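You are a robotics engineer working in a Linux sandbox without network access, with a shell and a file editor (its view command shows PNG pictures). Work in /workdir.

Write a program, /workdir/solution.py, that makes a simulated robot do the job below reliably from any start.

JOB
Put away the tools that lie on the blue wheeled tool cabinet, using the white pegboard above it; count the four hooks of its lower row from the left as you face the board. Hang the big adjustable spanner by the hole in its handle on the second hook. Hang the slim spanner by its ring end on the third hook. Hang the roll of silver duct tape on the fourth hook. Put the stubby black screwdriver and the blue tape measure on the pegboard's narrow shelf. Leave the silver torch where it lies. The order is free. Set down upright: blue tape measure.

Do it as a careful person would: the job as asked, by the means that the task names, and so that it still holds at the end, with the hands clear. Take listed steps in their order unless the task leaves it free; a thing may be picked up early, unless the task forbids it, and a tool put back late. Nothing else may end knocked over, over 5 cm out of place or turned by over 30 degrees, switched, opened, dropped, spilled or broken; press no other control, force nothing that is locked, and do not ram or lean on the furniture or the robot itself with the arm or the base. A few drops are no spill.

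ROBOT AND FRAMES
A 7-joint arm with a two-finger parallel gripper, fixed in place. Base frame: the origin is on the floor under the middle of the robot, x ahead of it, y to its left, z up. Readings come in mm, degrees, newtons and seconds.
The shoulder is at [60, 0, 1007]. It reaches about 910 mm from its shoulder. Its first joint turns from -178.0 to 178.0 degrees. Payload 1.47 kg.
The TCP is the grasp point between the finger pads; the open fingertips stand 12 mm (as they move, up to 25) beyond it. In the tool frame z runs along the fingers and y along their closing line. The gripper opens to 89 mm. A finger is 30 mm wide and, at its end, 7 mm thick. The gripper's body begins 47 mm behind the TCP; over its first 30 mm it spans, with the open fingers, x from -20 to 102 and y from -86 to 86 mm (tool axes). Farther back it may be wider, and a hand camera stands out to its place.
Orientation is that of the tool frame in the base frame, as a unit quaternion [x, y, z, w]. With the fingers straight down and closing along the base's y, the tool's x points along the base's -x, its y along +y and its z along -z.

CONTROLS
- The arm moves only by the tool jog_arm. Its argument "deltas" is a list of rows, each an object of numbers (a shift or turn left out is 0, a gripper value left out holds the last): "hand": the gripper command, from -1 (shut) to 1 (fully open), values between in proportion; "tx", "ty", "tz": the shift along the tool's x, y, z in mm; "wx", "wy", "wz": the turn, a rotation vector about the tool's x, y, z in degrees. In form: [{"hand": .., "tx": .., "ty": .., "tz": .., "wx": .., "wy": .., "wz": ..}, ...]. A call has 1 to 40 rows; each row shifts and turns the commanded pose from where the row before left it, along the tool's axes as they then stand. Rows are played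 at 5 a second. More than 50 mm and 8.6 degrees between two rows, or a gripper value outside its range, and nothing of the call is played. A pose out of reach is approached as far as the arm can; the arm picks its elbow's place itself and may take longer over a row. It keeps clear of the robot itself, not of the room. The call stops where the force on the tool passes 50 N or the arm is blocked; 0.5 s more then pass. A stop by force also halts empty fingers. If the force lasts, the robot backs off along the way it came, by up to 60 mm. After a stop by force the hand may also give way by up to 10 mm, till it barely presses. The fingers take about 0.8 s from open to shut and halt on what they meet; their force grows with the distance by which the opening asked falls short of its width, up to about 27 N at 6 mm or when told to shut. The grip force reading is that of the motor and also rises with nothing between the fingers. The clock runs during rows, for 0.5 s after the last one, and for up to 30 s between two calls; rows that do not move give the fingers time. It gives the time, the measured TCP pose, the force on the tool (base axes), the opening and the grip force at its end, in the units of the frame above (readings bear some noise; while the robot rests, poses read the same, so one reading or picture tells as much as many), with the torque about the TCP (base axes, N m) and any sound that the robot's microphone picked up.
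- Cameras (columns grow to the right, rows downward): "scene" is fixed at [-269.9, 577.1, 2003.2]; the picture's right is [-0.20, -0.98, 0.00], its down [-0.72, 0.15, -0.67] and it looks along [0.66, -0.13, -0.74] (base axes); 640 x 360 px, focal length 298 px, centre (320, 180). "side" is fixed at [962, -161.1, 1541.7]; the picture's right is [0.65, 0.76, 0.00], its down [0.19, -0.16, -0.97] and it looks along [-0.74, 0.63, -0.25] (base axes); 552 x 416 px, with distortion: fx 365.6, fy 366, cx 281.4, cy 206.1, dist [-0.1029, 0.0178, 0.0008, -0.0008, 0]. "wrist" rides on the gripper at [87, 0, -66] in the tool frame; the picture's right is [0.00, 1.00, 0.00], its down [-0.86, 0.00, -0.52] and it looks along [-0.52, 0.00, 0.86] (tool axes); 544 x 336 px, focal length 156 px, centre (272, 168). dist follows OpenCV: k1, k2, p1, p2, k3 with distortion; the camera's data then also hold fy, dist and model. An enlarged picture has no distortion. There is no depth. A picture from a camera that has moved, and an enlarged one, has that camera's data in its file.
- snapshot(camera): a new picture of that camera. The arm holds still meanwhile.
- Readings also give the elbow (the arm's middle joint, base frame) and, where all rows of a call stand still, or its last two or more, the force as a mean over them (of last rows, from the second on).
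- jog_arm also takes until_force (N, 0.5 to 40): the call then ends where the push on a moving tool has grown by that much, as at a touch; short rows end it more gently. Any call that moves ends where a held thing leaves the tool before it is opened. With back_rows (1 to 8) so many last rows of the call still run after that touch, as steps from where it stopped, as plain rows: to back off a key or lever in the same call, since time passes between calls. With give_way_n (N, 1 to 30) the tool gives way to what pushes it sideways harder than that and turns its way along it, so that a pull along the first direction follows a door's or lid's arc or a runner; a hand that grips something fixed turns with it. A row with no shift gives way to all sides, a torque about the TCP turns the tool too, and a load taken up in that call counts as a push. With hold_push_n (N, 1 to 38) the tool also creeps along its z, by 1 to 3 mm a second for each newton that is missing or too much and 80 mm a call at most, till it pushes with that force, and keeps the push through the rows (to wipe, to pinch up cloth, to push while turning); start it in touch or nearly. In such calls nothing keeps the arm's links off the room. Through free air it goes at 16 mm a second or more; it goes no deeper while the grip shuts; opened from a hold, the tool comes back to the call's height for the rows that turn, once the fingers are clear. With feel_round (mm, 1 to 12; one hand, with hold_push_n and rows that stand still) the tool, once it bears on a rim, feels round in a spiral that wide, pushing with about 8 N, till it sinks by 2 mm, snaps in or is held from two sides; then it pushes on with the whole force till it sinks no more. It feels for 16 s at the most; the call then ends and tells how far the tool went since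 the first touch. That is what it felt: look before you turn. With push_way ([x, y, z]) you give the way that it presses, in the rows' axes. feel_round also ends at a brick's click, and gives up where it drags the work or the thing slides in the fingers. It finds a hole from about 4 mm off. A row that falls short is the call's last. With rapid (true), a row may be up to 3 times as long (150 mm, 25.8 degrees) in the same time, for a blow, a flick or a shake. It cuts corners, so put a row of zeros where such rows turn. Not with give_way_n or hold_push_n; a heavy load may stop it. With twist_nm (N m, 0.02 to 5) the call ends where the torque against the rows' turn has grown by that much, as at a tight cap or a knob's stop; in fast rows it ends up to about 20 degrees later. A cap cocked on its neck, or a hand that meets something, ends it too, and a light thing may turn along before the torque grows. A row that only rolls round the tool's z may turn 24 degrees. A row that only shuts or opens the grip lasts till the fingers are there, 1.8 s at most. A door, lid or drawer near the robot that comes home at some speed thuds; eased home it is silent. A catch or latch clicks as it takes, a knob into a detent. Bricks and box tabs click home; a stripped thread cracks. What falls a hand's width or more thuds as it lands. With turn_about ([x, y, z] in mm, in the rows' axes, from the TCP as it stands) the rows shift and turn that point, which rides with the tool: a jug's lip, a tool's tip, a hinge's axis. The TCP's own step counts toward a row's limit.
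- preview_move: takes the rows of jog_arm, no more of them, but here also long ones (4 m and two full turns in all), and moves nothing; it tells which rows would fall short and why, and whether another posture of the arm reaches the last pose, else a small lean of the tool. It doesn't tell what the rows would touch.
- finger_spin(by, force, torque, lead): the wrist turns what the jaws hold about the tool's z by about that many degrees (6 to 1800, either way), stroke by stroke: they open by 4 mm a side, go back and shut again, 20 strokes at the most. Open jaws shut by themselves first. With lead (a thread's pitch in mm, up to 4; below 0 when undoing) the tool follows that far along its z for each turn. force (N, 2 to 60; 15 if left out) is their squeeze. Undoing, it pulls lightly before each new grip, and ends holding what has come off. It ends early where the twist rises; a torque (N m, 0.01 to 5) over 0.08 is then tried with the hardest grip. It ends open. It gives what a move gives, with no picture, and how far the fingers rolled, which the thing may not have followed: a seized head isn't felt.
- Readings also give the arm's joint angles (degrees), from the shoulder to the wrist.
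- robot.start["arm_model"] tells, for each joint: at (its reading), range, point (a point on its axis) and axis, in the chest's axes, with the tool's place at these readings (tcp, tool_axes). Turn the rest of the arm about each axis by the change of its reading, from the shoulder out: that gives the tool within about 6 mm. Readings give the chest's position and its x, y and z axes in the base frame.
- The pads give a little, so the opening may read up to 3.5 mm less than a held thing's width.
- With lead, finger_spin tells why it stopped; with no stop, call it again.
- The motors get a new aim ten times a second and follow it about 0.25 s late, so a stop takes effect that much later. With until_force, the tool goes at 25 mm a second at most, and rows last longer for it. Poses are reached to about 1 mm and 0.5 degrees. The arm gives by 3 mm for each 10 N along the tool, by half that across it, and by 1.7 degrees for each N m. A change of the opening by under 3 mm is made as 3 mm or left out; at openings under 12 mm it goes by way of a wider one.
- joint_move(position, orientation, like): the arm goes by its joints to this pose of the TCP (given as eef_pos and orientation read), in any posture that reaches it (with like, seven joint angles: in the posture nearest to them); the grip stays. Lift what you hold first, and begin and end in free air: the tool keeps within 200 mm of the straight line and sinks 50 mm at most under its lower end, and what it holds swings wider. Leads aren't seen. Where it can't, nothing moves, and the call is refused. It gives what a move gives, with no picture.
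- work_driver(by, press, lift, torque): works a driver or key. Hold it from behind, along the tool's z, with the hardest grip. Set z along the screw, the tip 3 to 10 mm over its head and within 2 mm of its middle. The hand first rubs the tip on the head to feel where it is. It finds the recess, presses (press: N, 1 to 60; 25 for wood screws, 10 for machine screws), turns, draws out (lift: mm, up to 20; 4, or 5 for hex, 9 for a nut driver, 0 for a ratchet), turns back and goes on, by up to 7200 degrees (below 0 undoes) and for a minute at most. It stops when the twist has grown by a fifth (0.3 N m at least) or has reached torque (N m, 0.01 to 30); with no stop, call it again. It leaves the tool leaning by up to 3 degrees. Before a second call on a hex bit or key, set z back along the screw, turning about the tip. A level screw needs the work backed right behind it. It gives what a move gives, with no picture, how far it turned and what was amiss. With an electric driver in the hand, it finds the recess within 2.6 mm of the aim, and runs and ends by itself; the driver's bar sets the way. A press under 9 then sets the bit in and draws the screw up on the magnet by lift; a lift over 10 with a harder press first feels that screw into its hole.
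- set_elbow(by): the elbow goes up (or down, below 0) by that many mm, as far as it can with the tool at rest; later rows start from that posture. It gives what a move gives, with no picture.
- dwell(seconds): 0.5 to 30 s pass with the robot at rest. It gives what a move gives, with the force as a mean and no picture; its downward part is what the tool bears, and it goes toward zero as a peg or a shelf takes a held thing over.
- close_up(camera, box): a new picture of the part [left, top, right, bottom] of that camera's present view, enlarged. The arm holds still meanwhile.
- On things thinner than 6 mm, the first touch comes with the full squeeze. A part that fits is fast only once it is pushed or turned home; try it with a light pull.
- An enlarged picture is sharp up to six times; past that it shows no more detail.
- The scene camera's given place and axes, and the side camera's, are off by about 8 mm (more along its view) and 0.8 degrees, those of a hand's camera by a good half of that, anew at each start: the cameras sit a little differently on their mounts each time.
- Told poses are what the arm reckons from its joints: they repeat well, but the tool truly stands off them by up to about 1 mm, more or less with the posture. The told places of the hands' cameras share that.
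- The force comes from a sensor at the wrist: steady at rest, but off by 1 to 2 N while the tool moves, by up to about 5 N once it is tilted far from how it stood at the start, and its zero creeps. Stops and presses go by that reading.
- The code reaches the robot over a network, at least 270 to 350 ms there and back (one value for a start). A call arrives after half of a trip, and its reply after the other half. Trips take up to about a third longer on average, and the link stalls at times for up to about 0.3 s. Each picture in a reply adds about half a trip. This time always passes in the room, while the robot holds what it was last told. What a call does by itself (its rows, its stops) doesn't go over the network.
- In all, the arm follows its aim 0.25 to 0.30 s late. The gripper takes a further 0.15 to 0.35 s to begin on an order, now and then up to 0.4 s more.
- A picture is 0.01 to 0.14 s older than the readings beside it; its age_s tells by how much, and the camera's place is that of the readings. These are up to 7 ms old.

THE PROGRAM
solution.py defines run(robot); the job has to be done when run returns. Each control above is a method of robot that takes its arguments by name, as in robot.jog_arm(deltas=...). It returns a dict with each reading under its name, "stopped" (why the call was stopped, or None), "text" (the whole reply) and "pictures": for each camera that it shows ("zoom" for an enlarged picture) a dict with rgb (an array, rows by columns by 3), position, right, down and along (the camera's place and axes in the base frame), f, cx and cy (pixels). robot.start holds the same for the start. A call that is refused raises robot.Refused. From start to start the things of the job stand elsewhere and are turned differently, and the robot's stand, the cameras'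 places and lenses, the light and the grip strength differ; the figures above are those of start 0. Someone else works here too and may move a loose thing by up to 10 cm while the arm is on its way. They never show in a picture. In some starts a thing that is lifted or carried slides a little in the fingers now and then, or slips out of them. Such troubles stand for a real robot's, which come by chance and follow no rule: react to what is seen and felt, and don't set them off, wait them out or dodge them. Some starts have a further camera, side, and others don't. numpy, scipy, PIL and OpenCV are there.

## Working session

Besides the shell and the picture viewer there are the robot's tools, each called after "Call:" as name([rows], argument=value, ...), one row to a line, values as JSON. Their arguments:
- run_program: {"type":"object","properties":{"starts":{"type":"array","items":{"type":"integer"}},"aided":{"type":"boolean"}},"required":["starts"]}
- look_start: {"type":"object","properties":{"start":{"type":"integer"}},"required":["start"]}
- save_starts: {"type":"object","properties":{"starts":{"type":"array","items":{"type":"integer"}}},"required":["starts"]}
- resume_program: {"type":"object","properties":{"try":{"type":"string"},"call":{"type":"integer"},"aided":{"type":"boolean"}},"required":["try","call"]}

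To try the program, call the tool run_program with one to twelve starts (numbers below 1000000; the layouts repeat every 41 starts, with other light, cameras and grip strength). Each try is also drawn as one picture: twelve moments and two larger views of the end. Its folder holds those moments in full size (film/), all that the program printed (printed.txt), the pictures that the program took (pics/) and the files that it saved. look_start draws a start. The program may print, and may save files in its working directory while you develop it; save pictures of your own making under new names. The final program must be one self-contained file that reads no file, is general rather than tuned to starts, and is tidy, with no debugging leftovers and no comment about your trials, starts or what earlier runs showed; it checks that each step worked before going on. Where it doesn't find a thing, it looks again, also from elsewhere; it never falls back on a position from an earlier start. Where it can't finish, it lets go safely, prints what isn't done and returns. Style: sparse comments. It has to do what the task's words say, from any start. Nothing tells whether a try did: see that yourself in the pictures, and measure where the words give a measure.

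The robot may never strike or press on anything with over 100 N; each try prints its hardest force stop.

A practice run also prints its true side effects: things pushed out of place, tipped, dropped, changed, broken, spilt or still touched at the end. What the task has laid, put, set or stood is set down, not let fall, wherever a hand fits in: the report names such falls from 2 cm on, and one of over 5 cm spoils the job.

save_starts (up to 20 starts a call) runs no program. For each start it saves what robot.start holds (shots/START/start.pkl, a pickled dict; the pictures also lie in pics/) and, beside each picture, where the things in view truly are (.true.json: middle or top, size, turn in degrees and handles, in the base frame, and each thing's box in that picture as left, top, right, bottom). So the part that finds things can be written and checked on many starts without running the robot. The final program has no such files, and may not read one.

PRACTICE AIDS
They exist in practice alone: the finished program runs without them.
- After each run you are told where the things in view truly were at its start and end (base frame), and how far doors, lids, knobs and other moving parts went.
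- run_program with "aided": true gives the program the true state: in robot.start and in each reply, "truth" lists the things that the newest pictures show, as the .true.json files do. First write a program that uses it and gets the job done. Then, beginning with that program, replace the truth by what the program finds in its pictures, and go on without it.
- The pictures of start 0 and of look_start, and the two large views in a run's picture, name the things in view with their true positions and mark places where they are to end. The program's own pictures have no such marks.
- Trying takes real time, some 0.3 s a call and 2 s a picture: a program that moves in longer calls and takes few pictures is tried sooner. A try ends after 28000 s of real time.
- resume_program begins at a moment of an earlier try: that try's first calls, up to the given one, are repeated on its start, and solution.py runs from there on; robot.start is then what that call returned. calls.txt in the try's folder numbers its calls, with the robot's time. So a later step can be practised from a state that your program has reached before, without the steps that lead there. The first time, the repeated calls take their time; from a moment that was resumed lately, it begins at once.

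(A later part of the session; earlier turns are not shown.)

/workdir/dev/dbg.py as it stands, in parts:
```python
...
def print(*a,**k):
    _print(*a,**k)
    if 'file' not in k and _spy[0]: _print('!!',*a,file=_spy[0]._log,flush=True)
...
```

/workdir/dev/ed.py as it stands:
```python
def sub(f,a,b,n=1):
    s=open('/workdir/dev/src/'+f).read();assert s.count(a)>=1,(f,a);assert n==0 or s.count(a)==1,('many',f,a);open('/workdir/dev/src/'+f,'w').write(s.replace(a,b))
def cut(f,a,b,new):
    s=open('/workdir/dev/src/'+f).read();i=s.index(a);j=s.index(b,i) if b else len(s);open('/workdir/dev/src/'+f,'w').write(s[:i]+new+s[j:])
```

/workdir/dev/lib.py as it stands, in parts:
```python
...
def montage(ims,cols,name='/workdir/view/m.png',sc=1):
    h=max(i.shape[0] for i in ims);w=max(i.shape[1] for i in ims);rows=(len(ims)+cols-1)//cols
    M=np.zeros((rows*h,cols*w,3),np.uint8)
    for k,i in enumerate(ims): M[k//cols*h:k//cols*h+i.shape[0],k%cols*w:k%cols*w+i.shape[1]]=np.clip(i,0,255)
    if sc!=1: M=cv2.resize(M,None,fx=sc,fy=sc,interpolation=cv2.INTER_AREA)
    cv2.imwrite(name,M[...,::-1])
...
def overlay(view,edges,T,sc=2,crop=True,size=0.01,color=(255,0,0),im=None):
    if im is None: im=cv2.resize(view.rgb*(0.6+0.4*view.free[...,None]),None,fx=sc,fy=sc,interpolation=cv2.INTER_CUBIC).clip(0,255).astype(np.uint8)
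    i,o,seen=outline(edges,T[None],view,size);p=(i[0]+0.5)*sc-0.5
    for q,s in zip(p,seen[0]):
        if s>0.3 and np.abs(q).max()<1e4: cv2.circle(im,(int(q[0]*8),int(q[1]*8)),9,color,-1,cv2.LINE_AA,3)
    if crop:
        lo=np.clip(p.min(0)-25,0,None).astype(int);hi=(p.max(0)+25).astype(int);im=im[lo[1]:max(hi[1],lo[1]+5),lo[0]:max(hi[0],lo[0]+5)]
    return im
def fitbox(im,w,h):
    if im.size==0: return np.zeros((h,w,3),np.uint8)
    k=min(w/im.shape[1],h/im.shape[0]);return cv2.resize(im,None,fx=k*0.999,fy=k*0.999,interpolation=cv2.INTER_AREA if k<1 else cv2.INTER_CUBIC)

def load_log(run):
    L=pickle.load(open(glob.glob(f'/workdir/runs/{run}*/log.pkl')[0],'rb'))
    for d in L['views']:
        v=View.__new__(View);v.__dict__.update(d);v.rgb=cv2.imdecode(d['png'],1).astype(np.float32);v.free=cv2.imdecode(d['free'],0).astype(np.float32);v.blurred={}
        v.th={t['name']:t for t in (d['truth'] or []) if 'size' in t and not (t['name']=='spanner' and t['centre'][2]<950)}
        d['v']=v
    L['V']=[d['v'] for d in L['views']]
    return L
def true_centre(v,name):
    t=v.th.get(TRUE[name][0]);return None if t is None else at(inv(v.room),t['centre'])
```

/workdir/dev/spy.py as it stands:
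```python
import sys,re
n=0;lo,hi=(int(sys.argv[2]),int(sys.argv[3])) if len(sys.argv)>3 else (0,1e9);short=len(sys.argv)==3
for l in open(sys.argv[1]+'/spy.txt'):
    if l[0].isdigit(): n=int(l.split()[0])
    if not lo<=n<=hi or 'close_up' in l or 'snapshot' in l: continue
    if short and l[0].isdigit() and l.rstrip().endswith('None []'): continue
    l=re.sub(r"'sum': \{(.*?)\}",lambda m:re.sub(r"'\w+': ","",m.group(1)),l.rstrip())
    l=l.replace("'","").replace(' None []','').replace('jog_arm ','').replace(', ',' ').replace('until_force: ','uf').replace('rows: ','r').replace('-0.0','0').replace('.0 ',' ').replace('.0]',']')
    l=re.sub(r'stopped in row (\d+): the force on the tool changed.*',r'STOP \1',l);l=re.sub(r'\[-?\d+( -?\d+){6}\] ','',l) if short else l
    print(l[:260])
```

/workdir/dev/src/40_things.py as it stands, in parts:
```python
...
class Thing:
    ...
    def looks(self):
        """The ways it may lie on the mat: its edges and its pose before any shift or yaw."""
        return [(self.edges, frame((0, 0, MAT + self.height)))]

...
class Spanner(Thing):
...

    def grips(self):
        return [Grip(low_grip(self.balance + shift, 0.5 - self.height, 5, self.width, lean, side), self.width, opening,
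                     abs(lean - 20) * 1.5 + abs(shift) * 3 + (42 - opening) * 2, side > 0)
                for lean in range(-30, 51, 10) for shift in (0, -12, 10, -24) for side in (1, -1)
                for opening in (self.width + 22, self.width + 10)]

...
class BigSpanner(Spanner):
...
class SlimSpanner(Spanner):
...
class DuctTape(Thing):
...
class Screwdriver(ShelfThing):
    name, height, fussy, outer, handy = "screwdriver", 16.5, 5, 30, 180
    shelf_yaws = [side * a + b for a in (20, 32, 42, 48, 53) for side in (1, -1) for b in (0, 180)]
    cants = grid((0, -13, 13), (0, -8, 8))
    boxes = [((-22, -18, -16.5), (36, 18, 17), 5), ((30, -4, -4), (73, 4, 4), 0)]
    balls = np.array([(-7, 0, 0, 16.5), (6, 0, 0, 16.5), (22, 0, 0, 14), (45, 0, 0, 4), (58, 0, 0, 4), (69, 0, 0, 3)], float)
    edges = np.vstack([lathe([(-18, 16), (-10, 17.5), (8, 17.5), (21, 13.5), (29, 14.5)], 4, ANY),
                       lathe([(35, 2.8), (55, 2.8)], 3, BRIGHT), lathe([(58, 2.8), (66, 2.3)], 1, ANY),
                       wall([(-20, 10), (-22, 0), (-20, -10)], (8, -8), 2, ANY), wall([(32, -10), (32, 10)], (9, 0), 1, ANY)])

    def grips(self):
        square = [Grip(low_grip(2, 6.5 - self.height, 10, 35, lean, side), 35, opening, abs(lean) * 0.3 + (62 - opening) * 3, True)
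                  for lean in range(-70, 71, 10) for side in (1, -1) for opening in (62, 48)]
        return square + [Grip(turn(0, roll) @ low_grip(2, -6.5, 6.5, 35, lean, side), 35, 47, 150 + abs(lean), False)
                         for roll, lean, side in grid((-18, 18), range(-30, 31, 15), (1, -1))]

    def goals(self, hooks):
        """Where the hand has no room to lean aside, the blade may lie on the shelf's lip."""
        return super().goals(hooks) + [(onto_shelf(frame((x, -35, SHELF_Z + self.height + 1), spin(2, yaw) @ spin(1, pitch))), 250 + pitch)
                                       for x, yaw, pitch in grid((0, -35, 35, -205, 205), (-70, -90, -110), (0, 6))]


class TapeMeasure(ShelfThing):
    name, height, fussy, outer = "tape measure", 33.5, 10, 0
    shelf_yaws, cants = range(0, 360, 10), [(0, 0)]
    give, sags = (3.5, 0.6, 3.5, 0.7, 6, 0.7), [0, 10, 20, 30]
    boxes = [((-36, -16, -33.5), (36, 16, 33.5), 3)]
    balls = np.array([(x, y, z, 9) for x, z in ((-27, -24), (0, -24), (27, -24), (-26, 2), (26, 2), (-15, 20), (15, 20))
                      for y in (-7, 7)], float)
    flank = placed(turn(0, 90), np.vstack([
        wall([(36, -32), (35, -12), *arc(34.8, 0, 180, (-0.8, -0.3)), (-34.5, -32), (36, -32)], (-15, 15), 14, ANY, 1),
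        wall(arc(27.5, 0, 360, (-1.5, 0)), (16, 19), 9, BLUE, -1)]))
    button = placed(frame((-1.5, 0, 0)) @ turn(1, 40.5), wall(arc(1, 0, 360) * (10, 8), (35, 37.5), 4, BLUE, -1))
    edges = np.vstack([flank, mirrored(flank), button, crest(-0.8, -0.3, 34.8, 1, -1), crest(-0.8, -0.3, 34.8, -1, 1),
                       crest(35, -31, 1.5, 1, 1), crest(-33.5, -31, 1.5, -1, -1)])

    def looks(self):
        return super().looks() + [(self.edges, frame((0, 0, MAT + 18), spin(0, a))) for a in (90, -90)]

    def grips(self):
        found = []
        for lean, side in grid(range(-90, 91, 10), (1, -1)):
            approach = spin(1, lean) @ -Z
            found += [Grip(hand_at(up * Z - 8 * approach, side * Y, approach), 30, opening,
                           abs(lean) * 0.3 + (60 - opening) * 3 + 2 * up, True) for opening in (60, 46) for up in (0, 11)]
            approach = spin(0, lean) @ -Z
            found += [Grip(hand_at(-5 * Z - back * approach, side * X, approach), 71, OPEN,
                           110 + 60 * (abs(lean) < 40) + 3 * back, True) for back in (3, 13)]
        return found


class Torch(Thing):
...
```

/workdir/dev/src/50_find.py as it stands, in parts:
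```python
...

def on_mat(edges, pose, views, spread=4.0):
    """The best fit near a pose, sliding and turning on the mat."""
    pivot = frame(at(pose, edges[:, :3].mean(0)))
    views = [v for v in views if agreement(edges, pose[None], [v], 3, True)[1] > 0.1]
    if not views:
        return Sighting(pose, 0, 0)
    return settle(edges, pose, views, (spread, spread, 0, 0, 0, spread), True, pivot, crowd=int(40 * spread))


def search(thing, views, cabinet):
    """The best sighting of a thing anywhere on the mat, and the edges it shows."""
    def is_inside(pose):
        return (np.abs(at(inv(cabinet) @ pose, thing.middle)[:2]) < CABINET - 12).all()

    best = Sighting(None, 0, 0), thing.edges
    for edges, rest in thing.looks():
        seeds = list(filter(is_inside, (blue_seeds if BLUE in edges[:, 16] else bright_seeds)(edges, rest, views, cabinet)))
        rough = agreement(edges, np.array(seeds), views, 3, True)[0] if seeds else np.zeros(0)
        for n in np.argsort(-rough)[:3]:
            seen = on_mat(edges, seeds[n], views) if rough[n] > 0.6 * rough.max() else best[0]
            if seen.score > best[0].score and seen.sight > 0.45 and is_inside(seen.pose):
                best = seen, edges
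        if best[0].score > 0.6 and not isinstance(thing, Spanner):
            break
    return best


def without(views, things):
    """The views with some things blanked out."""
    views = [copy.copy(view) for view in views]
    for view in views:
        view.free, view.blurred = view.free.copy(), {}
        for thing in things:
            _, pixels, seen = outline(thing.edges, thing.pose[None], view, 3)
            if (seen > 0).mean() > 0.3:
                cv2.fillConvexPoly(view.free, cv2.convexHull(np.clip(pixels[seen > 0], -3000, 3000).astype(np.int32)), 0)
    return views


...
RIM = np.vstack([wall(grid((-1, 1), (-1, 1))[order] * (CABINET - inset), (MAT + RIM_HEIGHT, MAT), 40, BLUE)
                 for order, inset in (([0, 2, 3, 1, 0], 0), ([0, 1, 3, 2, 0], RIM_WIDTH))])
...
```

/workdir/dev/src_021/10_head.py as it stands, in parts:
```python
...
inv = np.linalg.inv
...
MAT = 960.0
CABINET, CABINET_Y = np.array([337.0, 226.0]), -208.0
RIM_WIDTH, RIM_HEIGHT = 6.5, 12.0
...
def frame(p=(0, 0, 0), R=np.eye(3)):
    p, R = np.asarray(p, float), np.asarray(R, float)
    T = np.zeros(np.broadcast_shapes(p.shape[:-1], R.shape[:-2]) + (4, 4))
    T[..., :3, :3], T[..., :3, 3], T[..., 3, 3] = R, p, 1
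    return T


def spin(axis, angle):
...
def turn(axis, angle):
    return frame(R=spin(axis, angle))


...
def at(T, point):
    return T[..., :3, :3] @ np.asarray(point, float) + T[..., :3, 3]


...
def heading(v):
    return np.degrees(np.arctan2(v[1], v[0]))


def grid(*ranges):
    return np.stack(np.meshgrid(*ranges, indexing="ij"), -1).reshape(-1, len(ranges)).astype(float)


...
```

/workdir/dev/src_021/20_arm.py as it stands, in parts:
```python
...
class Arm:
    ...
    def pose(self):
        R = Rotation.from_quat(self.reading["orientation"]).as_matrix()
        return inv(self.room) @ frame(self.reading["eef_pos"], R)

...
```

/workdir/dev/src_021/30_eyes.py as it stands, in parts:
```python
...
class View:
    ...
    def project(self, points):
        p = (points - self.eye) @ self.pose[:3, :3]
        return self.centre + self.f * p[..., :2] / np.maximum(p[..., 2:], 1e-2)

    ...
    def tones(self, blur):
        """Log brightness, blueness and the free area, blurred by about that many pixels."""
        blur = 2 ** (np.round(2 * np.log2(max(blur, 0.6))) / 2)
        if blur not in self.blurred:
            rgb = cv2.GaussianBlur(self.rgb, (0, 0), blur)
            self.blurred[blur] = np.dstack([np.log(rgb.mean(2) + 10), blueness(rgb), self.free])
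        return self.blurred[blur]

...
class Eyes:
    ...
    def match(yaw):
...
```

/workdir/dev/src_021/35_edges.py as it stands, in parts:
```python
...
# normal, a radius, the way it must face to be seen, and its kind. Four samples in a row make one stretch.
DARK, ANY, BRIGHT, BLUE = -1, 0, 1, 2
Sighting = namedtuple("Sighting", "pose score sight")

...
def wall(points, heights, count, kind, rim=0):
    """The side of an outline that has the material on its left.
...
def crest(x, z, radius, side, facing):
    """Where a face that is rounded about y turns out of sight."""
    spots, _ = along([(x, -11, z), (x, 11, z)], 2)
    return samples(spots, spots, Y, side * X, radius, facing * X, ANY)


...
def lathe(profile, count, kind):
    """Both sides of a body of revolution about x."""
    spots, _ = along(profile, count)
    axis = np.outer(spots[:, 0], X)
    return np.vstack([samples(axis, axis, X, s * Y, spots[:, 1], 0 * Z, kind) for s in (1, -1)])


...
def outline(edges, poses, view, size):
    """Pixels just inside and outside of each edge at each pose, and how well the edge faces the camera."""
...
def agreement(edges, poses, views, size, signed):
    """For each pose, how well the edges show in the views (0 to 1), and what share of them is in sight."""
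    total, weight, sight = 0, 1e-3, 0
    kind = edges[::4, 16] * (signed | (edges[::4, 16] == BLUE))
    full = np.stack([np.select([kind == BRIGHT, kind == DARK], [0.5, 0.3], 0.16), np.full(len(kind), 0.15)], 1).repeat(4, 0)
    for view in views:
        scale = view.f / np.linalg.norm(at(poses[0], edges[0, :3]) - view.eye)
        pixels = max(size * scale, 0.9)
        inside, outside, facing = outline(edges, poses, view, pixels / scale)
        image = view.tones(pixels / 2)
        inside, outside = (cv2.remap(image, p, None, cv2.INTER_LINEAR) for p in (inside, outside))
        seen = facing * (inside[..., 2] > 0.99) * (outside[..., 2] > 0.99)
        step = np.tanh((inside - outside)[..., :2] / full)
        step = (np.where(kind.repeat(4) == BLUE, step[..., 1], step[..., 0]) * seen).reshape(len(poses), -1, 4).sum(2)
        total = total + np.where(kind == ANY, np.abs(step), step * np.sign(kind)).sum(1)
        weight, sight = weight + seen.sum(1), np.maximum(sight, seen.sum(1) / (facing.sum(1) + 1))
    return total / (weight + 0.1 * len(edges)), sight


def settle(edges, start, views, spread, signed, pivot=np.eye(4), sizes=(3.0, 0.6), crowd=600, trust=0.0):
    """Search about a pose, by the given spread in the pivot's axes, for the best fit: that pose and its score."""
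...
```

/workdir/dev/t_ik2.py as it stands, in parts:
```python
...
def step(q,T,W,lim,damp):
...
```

```bash
cd /workdir/dev; cat t_plan.py; cat t_survey.py; python3 spy.py ../runs/021_start33 s | grep -E "^(!!|# (move|search))|is_in_place" | cut -c1-170
```

```text
exec(open('/workdir/dev/lib.py').read())
for s in map(int,sys.argv[1:]):
    th=truth_of(s);J=Job(Fake(s));J.arm.room=true_room(th);J.hooks[:,2]=1422
    for t in J.things: t.pose=true_pose(t,th,J.arm.room)
    line=f'{s:2d} me {at(inv(J.arm.room),SHOULDER)[:2].round()} unknown {[t.name[:4] for t in J.things if t.pose is None]}';t0=time.time()
    while True:
        m=J.choose()
        if m is None: break
        _,t,p,turning=m
        t.tries+=1;t.pose=p.goal[-1];t.placed=not turning
        line+=f''' | {"TURN " if turning else ""}{t.name[:4]} {p.cost:.0f}{"@%.0f,%.0f"%(t.pose[0,3],heading(t.pose[:,0])) if isinstance(t,ShelfThing) and not turning else ""}'''
    print(line,'LEFT',[t.name[:4] for t in J.tools if not t.placed and t.pose is not None],f'{time.time()-t0:.0f}s',flush=True)
exec(open('/workdir/dev/lib.py').read())
# replays every logged survey from scratch and compares with the truth
for run in sorted(sum([glob.glob(f'/workdir/runs/{r}*') for r in sys.argv[1].split(',')],[])):
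  L=load_log(os.path.basename(run));V=[v for v in L['V'] if v.where[1].startswith('mat_views')]
  for k in range(0,len(V)-5,6):
    views=V[k:k+6];th={}
    for v in views: th.update(v.th)
    cab=settle(RIM,views[0].cabinet,views,(5,4,0,0,0,.5),True,views[0].cabinet,(5,1.5),150).pose
    found=[];line=f'{os.path.basename(run)[4:]:8s}{views[0].id:3d}';t0=time.time()
    for t in [BigSpanner(),SlimSpanner(),DuctTape(),Torch(),TapeMeasure(),Screwdriver()]:
        if views[0].things[t.name][1]: continue
        T=true_pose(t,th,views[0].room);r,e=search(t,without(views,found),cab)
        if r.score>0.48: t.pose,t.edges=r.pose,e;found.append(t)
        d=np.linalg.norm((at(T,t.middle)-at(r.pose,t.middle))[:2]) if T is not None and r.pose is not None else np.nan
        line+=f' | {t.name[:4]} {d:3.0f} {r.score:.2f}{"!!!" if d>7 or r.score<0.55 else ""}'
    print(line,f'{time.time()-t0:.0f}s',flush=True)
# search adjustable spanner 0.91 [71.5 -162.7 964.5] -90 [0 0 1]
# search slim spanner 0.91 [1.1 -393.8 964] 128 [0 0 1]
# search duct tape 0.84 [-243.7 -316 984] 133 [0 0 1]
# search torch 0.75 [269.7 -84.1 982] 88 [0 0 1]
# search tape measure 0.67 [-40.7 -60.7 993.5] 105 [0 0 1]
# search screwdriver 0.77 [301.7 -227.4 976.5] -155 [0 0 1]
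# move screwdriver 311  grip z [-0.77 0 -0.64] w 35 62 goal [-20 -37 1244] 12s
!! screwdriver: it slipped out of the fingers
# search screwdriver 0.40 [305.2 -260.5 976.5] 98 [0 0 1]
# search screwdriver 0.60 [-315.6 -356.3 976.5] -104 [0 0 1]
# move tape measure 165  grip z [0.77 0 -0.64] w 30 60 goal [35 -47 1262] 8s
# fit 47 tape measure is_in_place<put_away view 31 score 0.61 sight 0.98 [-0.3 -1.8 0 -0.2 0.3 -0.2]
# move duct tape 266  grip z [0 0 -1] w 22 48 goal [368 -56 1388] 32s
# fit 57 duct tape is_in_place<put_away view 37 score 0.62 sight 0.89 [-7.4 -5 1.4 -1.8 1.3 0]
# move screwdriver 406  grip z [-0.77 0 -0.64] w 35 62 goal [-221 -33 1244] 15s
!! screwdriver: it is not where it was seen
# search screwdriver 0.45 [230.2 -9 976.5] 22 [0 0 1]
# fit 72 screwdriver is_in_place<inspect<recover view 51 score 0.40 sight 0.99 [-8.8 13.4 1.8 0.5 -3.9 -2.6]
# move adjustable spanner 133  grip z [-0.34 0 -0.94] w 22 44 goal [-114 -65 1421] 4s
# fit 81 adjustable spanner is_in_place<put_away view 57 score 0.66 sight 0.92 [-0.2 0.7 -1.7 1.6 -0.9 -0.1]
# move slim spanner 281  grip z [-0.34 0 -0.94] w 13 35 goal [114 -54 1421] 7s
# fit 88 slim spanner is_in_place<put_away view 63 score 0.57 sight 0.95 [-0.1 -0.5 -1.4 -0.4 0.6 0.7]
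# fit 89 screwdriver is_in_place<inspect view 64 score 0.39 sight 0.99 [1.2 0.2 0.7 0 -2.2 -1.1]
# fit 90 screwdriver is_in_place<inspect view 65 score 0.40 sight 0.99 [4.4 8.7 0.5 -0.1 0.8 4.3]
# fit 91 tape measure is_in_place<inspect view 66 score 0.67 sight 0.98 [0.8 -1.1 2.7 -0.1 4.9 -2.4]
# fit 92 duct tape is_in_place<inspect view 67 score 0.62 sight 0.99 [0.6 0.5 0.1 0.7 0.7 0]
# fit 93 adjustable spanner is_in_place<inspect view 68 score 0.63 sight 0.99 [-0.7 0 0.7 1.5 0.7 0]
# fit 94 slim spanner is_in_place<inspect view 69 score 0.61 sight 0.99 [0.1 -0.2 1.5 -0.3 0.8 0.2]
!! All five tools are put away.
```

```bash
cd /workdir/dev; cat > /tmp/v.py <<'E'
exec(open('/workdir/dev/lib.py').read())
L=load_log('021_start33');ims=[]
for v in L['V']:
    if v.where[1].startswith('mat_views') and 14<=v.id<=27:
        c=true_centre(v,'screwdriver')
        if c is not None:
            print(v.id,c,v.th['stubby screwdriver']['yaw']-heading(v.room[:,0]),v.th['stubby screwdriver']['tilt'],at(inv(v.cabinet),c))
            p=v.project(c).astype(int);im=np.pad(v.rgb,((70,70),(70,70),(0,0)))[p[1]:p[1]+140,p[0]:p[0]+140];ims.append(cv2.resize(im,None,fx=2.5,fy=2.5,interpolation=cv2.INTER_CUBIC))
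montage(ims,4)
E
python3 /tmp/v.py; cat /tmp/bash_jobs.1000/b853bb15e2d6/stdout
```

```text
15 [ 325.24 -205.18  972.  ] 10.863587219845165 135 [325.68   4.35 972.  ]
16 [ 325.24 -205.18  972.  ] 10.863587219845165 135 [325.68   4.35 972.  ]
17 [ 325.24 -205.18  972.  ] 10.863587219845165 135 [325.68   4.35 972.  ]
18 [ 325.24 -205.18  972.  ] 10.863587219845165 135 [325.68   4.35 972.  ]Traceback (most recent call last):
  File "/tmp/v.py", line 8, in <module>
    p=v.project(c).astype(int);im=np.pad(v.rgb,((70,70),(70,70),(0,0)))[p[1]:p[1]+140,p[0]:p[0]+140];ims.append(cv2.resize(im,None,fx=2.5,fy=2.5,interpolation=cv2.INTER_CUBIC))
                                                                                                                ~~~~~~~~~~^^^^^^^^^^^^^^^^^^^^^^^^^^^^^^^^^^^^^^^^^^^^^^^^^^^^^
cv2.error: OpenCV(4.12.0) /io/opencv/modules/imgproc/src/resize.cpp:4208: error: (-215:Assertion failed) !ssize.empty() in function 'resize'
```

View /workdir/view/m.png

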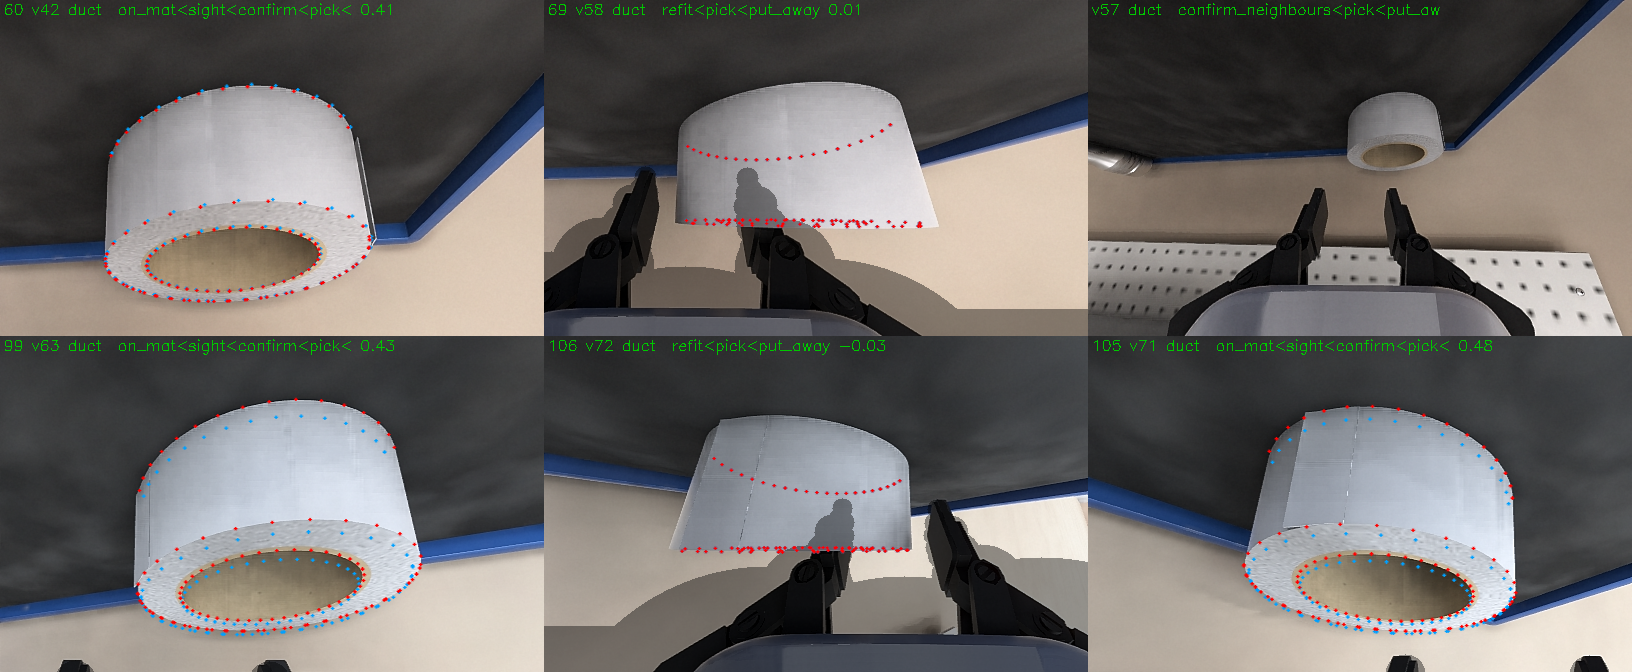

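```bash
cd /workdir/dev; cat > /tmp/v.py <<'E'
exec(open('/workdir/dev/lib.py').read())
L=load_log('021_start33');ims=[];c=np.array([325.2,-205.2,972])
for v in L['V']:
    if v.where[1].startswith('mat_views') and 14<=v.id<=27:
            p=v.project(c).astype(int)
            if not(0<p[0]<544 and 0<p[1]<336): continue
            print(v.id,v.eye,v.f);im=np.pad(v.rgb,((70,70),(70,70),(0,0)))[p[1]:p[1]+140,p[0]:p[0]+140];ims.append(cv2.resize(im,None,fx=2.2,fy=2.2,interpolation=cv2.INTER_CUBIC))
montage(ims,5)
E
python3 /tmp/v.py; cat /tmp/bash_jobs.1000/b853bb15e2d6/stdout
```

```text
15 [  83.07 -325.7  1372.12] 460.7
16 [  83.14 -325.49 1372.02] 412.3
17 [  83.14 -325.49 1372.02] 216.8
20 [ -76.69 -324.4  1371.26] 217.9
21 [ 153.89 -273.8  1371.05] 498.6
22 [ 153.96 -273.87 1371.05] 418.9
23 [ 154.03 -273.95 1371.05] 249.3
26 [ -76.02 -235.26 1372.41] 212.5
```

View /workdir/view/m.png

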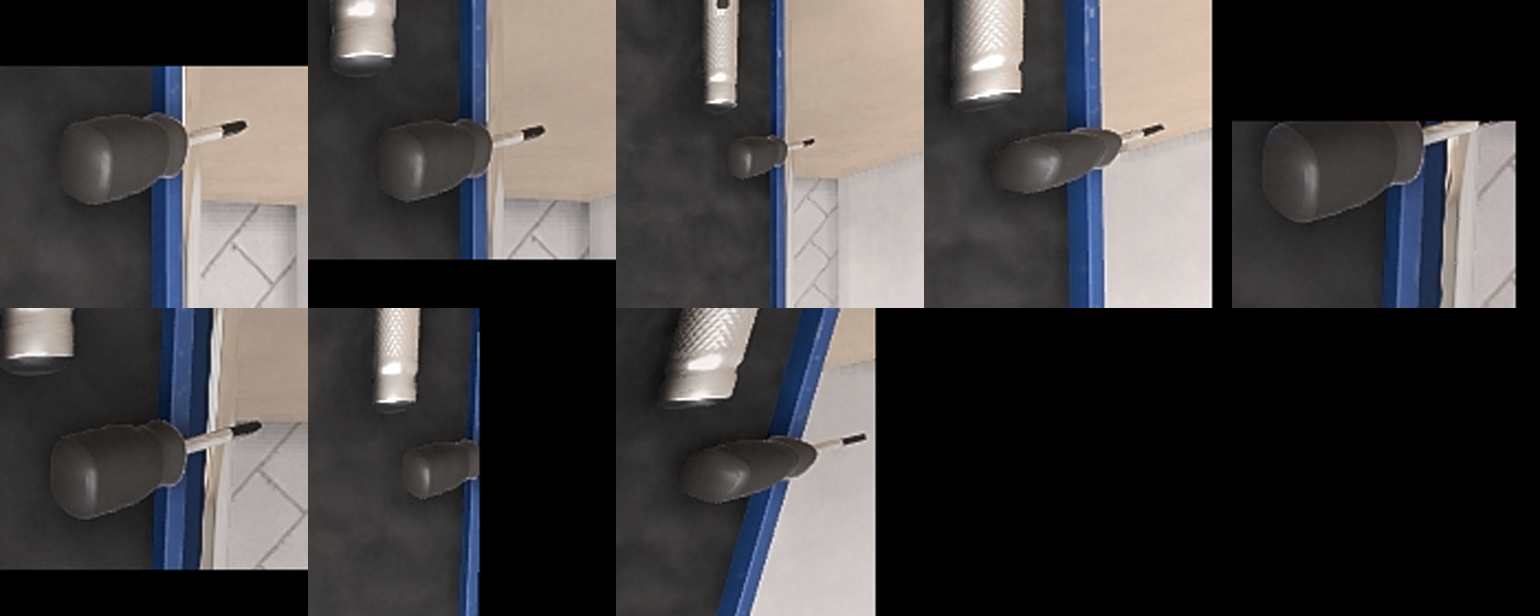

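```bash
cd /workdir/runs; cat 01[5-9]*/spy.txt 02*/spy.txt | grep -E "^# fit.*is_in_place" | python3 -c "
import sys,re,numpy as np
R={}
for l in sys.stdin:
    m=re.match(r'# fit \d+ (.*) is_in_place<(\w+).*score (\S+)',l);R.setdefault((m[1],m[2]),[]).append(float(m[3]))
for k in sorted(R): print(k,len(R[k]),sorted(R[k])[:9],np.median(R[k]))
"; cd /workdir/dev; cat > /tmp/v.py <<'E'
exec(open('/workdir/dev/lib.py').read())
L=load_log('021_start33');ims=[]
for n,f in enumerate(L['fits']):
    if f['where'][0]=='screwdriver' and 'search' in f['where'][1] and f['pose'][0,3]<-290 and f['score']>0.55:
        print(n,f['views'],f['score'],f['sight'])
        for i in f['views']:
            v=L['V'][i];print(i,agreement(f['edges'],f['pose'][None],[v],1.2,True));ims.append(fitbox(overlay(v,f['edges'],f['pose'],2),400,300))
        break
montage(ims,4)
E
python3 /tmp/v.py; cat /tmp/bash_jobs.1000/b853bb15e2d6/stdout
```

```text
('adjustable spanner', 'inspect') 56 [0.44, 0.48, 0.48, 0.5, 0.5, 0.51, 0.52, 0.53, 0.54] 0.58
('adjustable spanner', 'put_away') 38 [0.51, 0.52, 0.55, 0.58, 0.58, 0.59, 0.6, 0.6, 0.6] 0.63
('duct tape', 'inspect') 47 [0.5, 0.52, 0.54, 0.54, 0.54, 0.54, 0.55, 0.55, 0.55] 0.58
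('duct tape', 'put_away') 39 [0.43, 0.44, 0.47, 0.47, 0.51, 0.52, 0.52, 0.53, 0.54] 0.59
('screwdriver', 'inspect') 49 [0.39, 0.4, 0.4, 0.58, 0.59, 0.6, 0.6, 0.6, 0.61] 0.63
('screwdriver', 'put_away') 38 [0.7, 0.73, 0.73, 0.73, 0.73, 0.73, 0.74, 0.74, 0.74] 0.76
('slim spanner', 'inspect') 67 [0.32, 0.34, 0.34, 0.35, 0.36, 0.36, 0.36, 0.37, 0.37] 0.58
('slim spanner', 'put_away') 40 [0.44, 0.46, 0.47, 0.48, 0.48, 0.48, 0.52, 0.52, 0.53] 0.555
('tape measure', 'inspect') 50 [0.1, 0.12, 0.13, 0.56, 0.65, 0.66, 0.67, 0.67, 0.68] 0.75
('tape measure', 'put_away') 39 [0.6, 0.61, 0.61, 0.63, 0.65, 0.65, 0.67, 0.68, 0.69] 0.73
38 [23, 24, 26] 0.6025514883929811 0.6103896103896104
23 (array([0.5]), array([0.99]))
24 (array([0.4]), array([0.42]))
26 (array([0.39]), array([0.36]))
```

View /workdir/view/m.png

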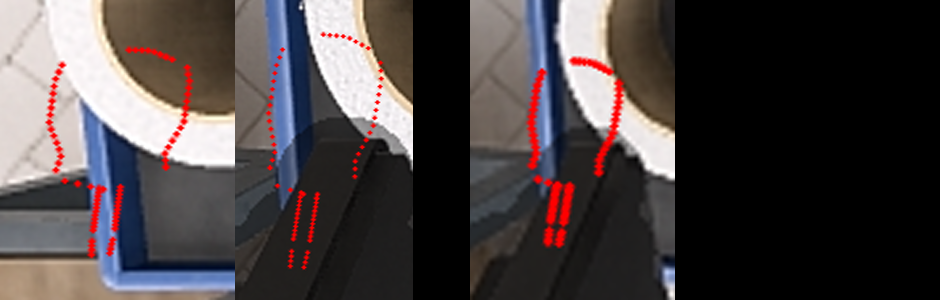

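```bash
cd /workdir/dev; cat /tmp/bash_jobs.1000/b853bb15e2d6/stdout; cat > /tmp/v.py <<'E'
exec(open('/workdir/dev/lib.py').read())
for run in sorted(sum([glob.glob(f'/workdir/runs/{r}*') for r in '020,021'.split(',')],[])):
    L=load_log(os.path.basename(run));R={}
    for f in L['fits']:
        if f['where'][0] in('screwdriver','tape measure') and f['score']>0.55 and len(f['views'])==1:
            v=L['V'][f['views'][0]];e=f['edges'];e=e[e[:,16]==ANY]
            i,o,s=outline(e,f['pose'][None],v,1.5);t=cv2.remap(v.tones(1),i,None,cv2.INTER_LINEAR)[0]
            R.setdefault(f['where'][0],[]).append(np.exp(t[(s[0]>0.5)&(t[:,2]>0.99),0])-10)
    v=L['V'][1];m=L['V'][6]
    print(run[-11:],{k[:4]:np.percentile(np.concatenate(r),[50,80,90]).round().tolist() for k,r in R.items()},'board',np.percentile(v.rgb.mean(2),70).round(),'mat',np.percentile(m.rgb.mean(2),30).round())
E
python3 /tmp/v.py
```

```text
/020_start0 {'scre': [68.0, 110.0, 202.0], 'tape': [62.0, 79.0, 90.0]} board 186.0 mat 63.0
020_start10 {'scre': [65.0, 84.0, 104.0], 'tape': [67.0, 85.0, 102.0]} board 234.0 mat 69.0
020_start16 {'scre': [72.0, 85.0, 104.0], 'tape': [74.0, 90.0, 98.0]} board 236.0 mat 66.0
020_start17 {'scre': [50.0, 72.0, 89.0], 'tape': [64.0, 86.0, 99.0]} board 188.0 mat 53.0
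020_start19 {'scre': [49.0, 71.0, 85.0], 'tape': [61.0, 133.0, 166.0]} board 215.0 mat 57.0
020_start20 {'scre': [49.0, 74.0, 85.0], 'tape': [75.0, 135.0, 156.0]} board 193.0 mat 61.0
020_start21 {'scre': [64.0, 84.0, 95.0], 'tape': [56.0, 83.0, 112.0]} board 186.0 mat 71.0
020_start22 {'scre': [64.0, 91.0, 106.0], 'tape': [77.0, 119.0, 134.0]} board 244.0 mat 73.0
020_start24 {'scre': [59.0, 82.0, 126.0], 'tape': [64.0, 94.0, 104.0]} board 241.0 mat 73.0
020_start25 {'scre': [53.0, 75.0, 86.0], 'tape': [63.0, 81.0, 104.0]} board 212.0 mat 66.0
020_start26 {'scre': [48.0, 65.0, 75.0], 'tape': [66.0, 99.0, 109.0]} board 193.0 mat 60.0
020_start27 {'scre': [45.0, 67.0, 75.0], 'tape': [46.0, 72.0, 87.0]} board 198.0 mat 59.0
021_start17 {'scre': [48.0, 67.0, 82.0], 'tape': [50.0, 62.0, 70.0]} board 188.0 mat 54.0
021_start18 {'scre': [53.0, 69.0, 77.0], 'tape': [54.0, 81.0, 109.0]} board 184.0 mat 70.0
021_start21 {'scre': [56.0, 76.0, 84.0], 'tape': [60.0, 79.0, 93.0]} board 187.0 mat 72.0
021_start24 {'scre': [54.0, 80.0, 96.0], 'tape': [55.0, 80.0, 99.0]} board 242.0 mat 73.0
021_start26 {'scre': [48.0, 65.0, 72.0], 'tape': [52.0, 74.0, 84.0]} board 193.0 mat 59.0
021_start28 {'scre': [56.0, 81.0, 97.0], 'tape': [61.0, 76.0, 83.0]} board 203.0 mat 71.0
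021_start29 {'scre': [53.0, 75.0, 84.0], 'tape': [58.0, 74.0, 96.0]} board 213.0 mat 60.0
021_start30 {'scre': [49.0, 72.0, 88.0], 'tape': [64.0, 75.0, 80.0]} board 212.0 mat 55.0
021_start31 {'scre': [51.0, 74.0, 87.0], 'tape': [55.0, 90.0, 123.0]} board 200.0 mat 64.0
021_start32 {'scre': [47.0, 73.0, 89.0], 'tape': [58.0, 75.0, 85.0]} board 226.0 mat 74.0
021_start33 {'scre': [60.0, 88.0, 125.0], 'tape': [60.0, 80.0, 102.0]} board 194.0 mat 55.0
021_start34 {'scre': [66.0, 89.0, 113.0], 'tape': [62.0, 97.0, 120.0]} board 219.0 mat 75.0
```

```bash
cd /workdir/dev; kill -- -$(cat /tmp/bash_jobs.1000/b853bb15e2d6/pid); cat > /tmp/e3.py <<'E'
exec(open('/workdir/dev/ed.py').read())
sub('35_edges.py','''DARK, ANY, BRIGHT, BLUE = -1, 0, 1, 2
''','''# The kind tells the inside from the outside: darker, either way, brighter, bluer, or black against anything.
DARK, ANY, BRIGHT, BLUE, BLACK = -1, 0, 1, 2, 3
''')
sub('35_edges.py','radius, facing * X, ANY)','radius, facing * X, BLACK)')
sub('35_edges.py','''    kind = edges[::4, 16] * (signed | (edges[::4, 16] == BLUE))
''','''    black = edges[:, 16] == BLACK
    kind = edges[::4, 16] * ((signed & ~black[::4]) | (edges[::4, 16] == BLUE))
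''')
sub('35_edges.py','''        step = np.tanh((inside - outside)[..., :2] / full)
''','''        step = np.tanh((inside - outside)[..., :2] / full)
        step[:, black] *= np.clip((np.log(180) - inside[:, black, :1]) / 0.4, 0, 1)
''')
cut('40_things.py','    edges = np.vstack([lathe([(-18, 16)','\n    def grips','''    body = np.vstack([lathe([(-18, 16), (-10, 17.5), (8, 17.5), (21, 13.5), (29, 14.5)], 4, BLACK),
                      lathe([(58, 2.8), (66, 2.3)], 1, ANY), wall([(32, -10), (32, 10)], (9, 0), 1, BLACK),
                      wall([(-20, 10), (-22, 0), (-20, -10)], (8, -8), 2, BLACK)])
    edges = np.vstack([body, lathe([(35, 2.8), (55, 2.8)], 3, BRIGHT)])

    def looks(self):
        """Its blade may stick out over the cabinet's rim, and its collar may lie on it."""
        overhung = np.vstack([self.body, lathe([(35, 2.8), (55, 2.8)], 3, ANY)])
        return super().looks() + [(overhung, frame((0, 0, MAT + self.height + up), spin(1, -pitch)))
                                  for up, pitch in ((0, 0), (3, 12))]
''')
sub('40_things.py','(-15, 15), 14, ANY, 1)','(-15, 15), 14, BLACK, 1)')
sub('40_things.py','return [(self.edges, frame((0, 0, MAT + self.height)))]','return [(type(self).edges, frame((0, 0, MAT + self.height)))]')
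sub('40_things.py','frame((0, 0, MAT + 18), spin(0, a))) for a in (90, -90)]','frame((0, 0, MAT + 18), spin(2, a) @ spin(0, a))) for a in (90, -90)]')
sub('50_find.py','''def on_mat(''','''def rim_seeds(edges, rest, views, cabinet):
    """Likely poses of a thing that points out over the rim."""
    poses = []
    for side in range(4):
        out, length = np.roll(CABINET, side)
        y, yaw, back = grid(np.arange(15 - length, length - 14, 5), range(-72, 73, 12), (22, 30, 40, 50)).T
        crossing = frame(np.outer(y, Y) + (out - RIM_WIDTH / 2) * X, spin(2, yaw))
        poses.append(cabinet @ turn(2, 90 * side) @ crossing @ frame(np.outer(-back, X)) @ rest)
    poses = np.concatenate(poses)
    score = np.concatenate([agreement(edges, part, views, 3, True)[0] for part in np.array_split(poses, 40)])
    return list(poses[np.argsort(-score)[:8]])


def on_mat(''')
cut('50_find.py','def search(','def without','''def search(thing, views, cabinet):
    """The best sighting of a thing anywhere on the mat, and the edges it shows."""
    def is_inside(pose):
        return (np.abs(at(inv(cabinet) @ pose, thing.middle)[:2]) < CABINET - 4).all()

    best = Sighting(None, 0, 0), thing.edges
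    for edges, rest in thing.looks():
        kinds = edges[:, 16]
        sow = blue_seeds if BLUE in kinds else bright_seeds if BRIGHT in kinds else rim_seeds
        seeds = list(filter(is_inside, sow(edges, rest, views, cabinet)))
        rough = agreement(edges, np.array(seeds), views, 3, True)[0] if seeds else np.zeros(0)
        for n in np.argsort(-rough)[:3]:
            seen = on_mat(edges, seeds[n], views) if rough[n] > 0.6 * rough.max() else best[0]
            if seen.score > best[0].score and seen.sight > 0.45 and is_inside(seen.pose):
                best = seen, edges
        if best[0].score > 0.62 and not isinstance(thing, Spanner):
            break
    return best


''')
E
python3 /tmp/e3.py; cat > /tmp/v.py <<'E'
exec(open('/workdir/dev/lib.py').read())
L=load_log('021_start33');V=[v for v in L['V'] if v.where[1].startswith('mat_views')];ims=[]
for k in range(6,len(V)-5,6):
    views=V[k:k+6];cab=settle(RIM,views[0].cabinet,views,(5,4,0,0,0,.5),True,views[0].cabinet,(5,1.5),150).pose
    found=[]
    for t in [BigSpanner(),SlimSpanner(),DuctTape(),Torch(),TapeMeasure()]:
        t.pose,placed=views[0].things[t.name]
        if not placed and t.pose is not None: found.append(t)
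    W=without(views,found);t=Screwdriver()
    for n,(e,rest) in enumerate(t.looks()):
        t0=time.time();t.looks=lambda:[(e,rest)];r,_=search(t,W,cab)
        if r.pose is not None: print(k,n,f'{r.score:.2f} {r.sight:.2f}',at(r.pose,(26,0,0)),heading(r.pose[:,0]).round(),f'{time.time()-t0:.0f}s')
        if n and k==6: ims+=[fitbox(overlay(v,e,r.pose,3),400,300) for v in views[:3]]
montage(ims,3)
E
python3 /tmp/v.py
```

```text
Traceback (most recent call last):
  File "/tmp/v.py", line 11, in <module>
    t0=time.time();t.looks=lambda:[(e,rest)];r,_=search(t,W,cab)
                                                 ~~~~~~^^^^^^^^^
  File "<string>", line 1104, in search
  File "<string>", line 1031, in bright_seeds
TypeError: 'bool' object is not callable
```

```bash
cd /workdir/dev; sed -i 's/t.pose,placed=/t.pose,done=/; s/if not placed and/if not done and/' /tmp/v.py; python3 /tmp/v.py
```

```text
6 0 0.44 0.45 [253.05  -8.55 976.5 ] 22.0 2s
6 1 0.73 0.52 [290.26   4.35 976.5 ] 16.0 5sTraceback (most recent call last):
  File "/tmp/v.py", line 13, in <module>
    if n and k==6: ims+=[fitbox(overlay(v,e,r.pose,3),400,300) for v in views[:3]]
                                ~~~~~~~^^^^^^^^^^^^^^
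  File "<string>", line 45, in overlay
TypeError: 'NoneType' object is not subscriptable
```

View /workdir/view/m.png

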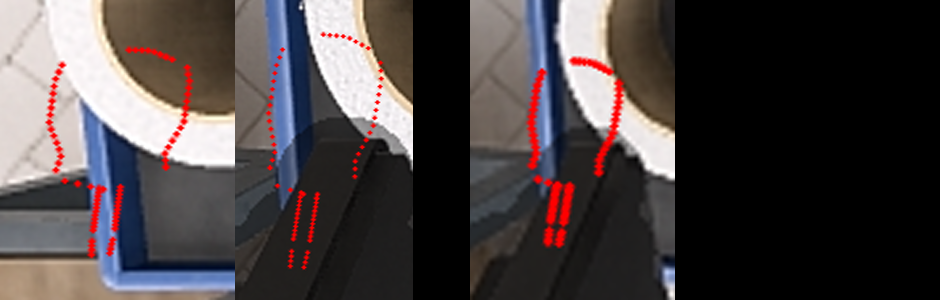

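```bash
cd /workdir/dev; cat > /tmp/v.py <<'E'
exec(open('/workdir/dev/lib.py').read())
L=load_log('021_start33');V=[v for v in L['V'] if v.where[1].startswith('mat_views')];ims=[]
for k in (6,12):
    views=V[k:k+6];cab=settle(RIM,views[0].cabinet,views,(5,4,0,0,0,.5),True,views[0].cabinet,(5,1.5),150).pose
    found=[]
    for t in [BigSpanner(),SlimSpanner(),DuctTape(),Torch(),TapeMeasure()]:
        t.pose,done=views[0].things[t.name]
        if not done and t.pose is not None: found.append(t)
    W=without(views,found);t=Screwdriver()
    e,rest=t.looks()[2]
    T=frame((325.2,-205.2,0),spin(2,10.9))@rest@frame((-26,0,0))
    r=settle(e,T,W[:3],(4,4,4,0,6,4),True,T);print('true',r.score,r.sight,r.pose[:3,3],np.degrees(np.arcsin(r.pose[2,0])),heading(r.pose[:,0]),'coarse',agreement(e,r.pose[None],W,3,True))
    ims+=[fitbox(overlay(v,e,r.pose,3),380,280) for v in views[1:2]]
    S=rim_seeds(e,rest,W,cab)
    for s in S[:8]: print(s[:3,3],heading(s[:,0]).round(),agreement(e,s[None],W,3,True),[agreement(e,s[None],[v],3,True)[1][0].round(1) for v in W])
    ims+=[fitbox(overlay(v,e,S[0],3),380,280) for v in W if agreement(e,S[0][None],[v],3,True)[1][0]>0.2][:3]
    ims+=[ims[0]*0]*(-len(ims)%4)
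montage(ims,4)
E
python3 /tmp/v.py
```

```text
true 0.6493902424718451 0.987012987012987 [ 298.17 -210.38  980.94] -1.6949262280149318 14.596665132622515 coarse (array([0.67]), array([0.99]))
[  -5.23 -416.27  979.5 ] -18.0 (array([0.74]), array([0.48])) [np.float64(0.0), np.float64(0.0), np.float64(0.0), np.float64(0.5), np.float64(0.0), np.float64(0.5)]
[  -5.72 -419.36  979.5 ] -18.0 (array([0.72]), array([0.39])) [np.float64(0.0), np.float64(0.0), np.float64(0.0), np.float64(0.4), np.float64(0.0), np.float64(0.4)]
[  -6.22 -422.45  979.5 ] -18.0 (array([0.7]), array([0.22])) [np.float64(0.0), np.float64(0.0), np.float64(0.0), np.float64(0.2), np.float64(0.0), np.float64(0.2)]
[ 274.87 -416.54  979.5 ] -162.0 (array([0.68]), array([0.99])) [np.float64(0.5), np.float64(0.0), np.float64(0.5), np.float64(0.0), np.float64(0.0), np.float64(1.0)]
[  -0.23 -416.27  979.5 ] -18.0 (array([0.67]), array([0.57])) [np.float64(0.0), np.float64(0.0), np.float64(0.1), np.float64(0.6), np.float64(0.0), np.float64(0.6)]
[ -10.23 -416.27  979.5 ] -18.0 (array([0.67]), array([0.42])) [np.float64(0.1), np.float64(0.0), np.float64(0.0), np.float64(0.4), np.float64(0.0), np.float64(0.4)]
[ 269.87 -416.53  979.5 ] -162.0 (array([0.66]), array([0.99])) [np.float64(0.5), np.float64(0.0), np.float64(0.5), np.float64(0.0), np.float64(0.0), np.float64(1.0)]
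[ -10.13 -416.27  979.5 ] -162.0 (array([0.66]), array([0.3])) [np.float64(0.3), np.float64(0.0), np.float64(0.3), np.float64(0.0), np.float64(0.0), np.float64(0.0)]
true 0.7705038711745257 0.987012987012987 [ 298.13 -210.57  988.53] -8.887757081285804 16.57413542309432 coarse (array([0.63]), array([0.99]))
[   6.01 -424.29  979.5 ] -18.0 (array([0.73]), array([0.12])) [np.float64(0.1), np.float64(0.0), np.float64(0.1), np.float64(0.1), np.float64(0.0), np.float64(0.1)]
[ -27.15 -424.28  979.5 ] -162.0 (array([0.73]), array([0.36])) [np.float64(0.1), np.float64(0.0), np.float64(0.2), np.float64(0.3), np.float64(0.0), np.float64(0.4)]
[ -39.01 -420.07  979.5 ] -150.0 (array([0.69]), array([0.43])) [np.float64(0.1), np.float64(0.0), np.float64(0.2), np.float64(0.4), np.float64(0.0), np.float64(0.4)]
[ -29.01 -420.07  979.5 ] -150.0 (array([0.7]), array([0.34])) [np.float64(0.1), np.float64(0.0), np.float64(0.2), np.float64(0.3), np.float64(0.0), np.float64(0.3)]
[ -19.54 -421.81  979.5 ] -162.0 (array([0.7]), array([0.23])) [np.float64(0.1), np.float64(0.0), np.float64(0.2), np.float64(0.2), np.float64(0.0), np.float64(0.2)]
[263.61  -1.19 979.5 ] 18.0 (array([0.7]), array([0.73])) [np.float64(0.0), np.float64(0.7), np.float64(0.6), np.float64(0.0), np.float64(0.0), np.float64(0.1)]
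[ -10.02 -418.72  979.5 ] -162.0 (array([0.68]), array([0.12])) [np.float64(0.0), np.float64(0.0), np.float64(0.1), np.float64(0.1), np.float64(0.0), np.float64(0.1)]
[ -32.15 -424.27  979.5 ] -162.0 (array([0.67]), array([0.42])) [np.float64(0.1), np.float64(0.0), np.float64(0.3), np.float64(0.4), np.float64(0.0), np.float64(0.4)]
```

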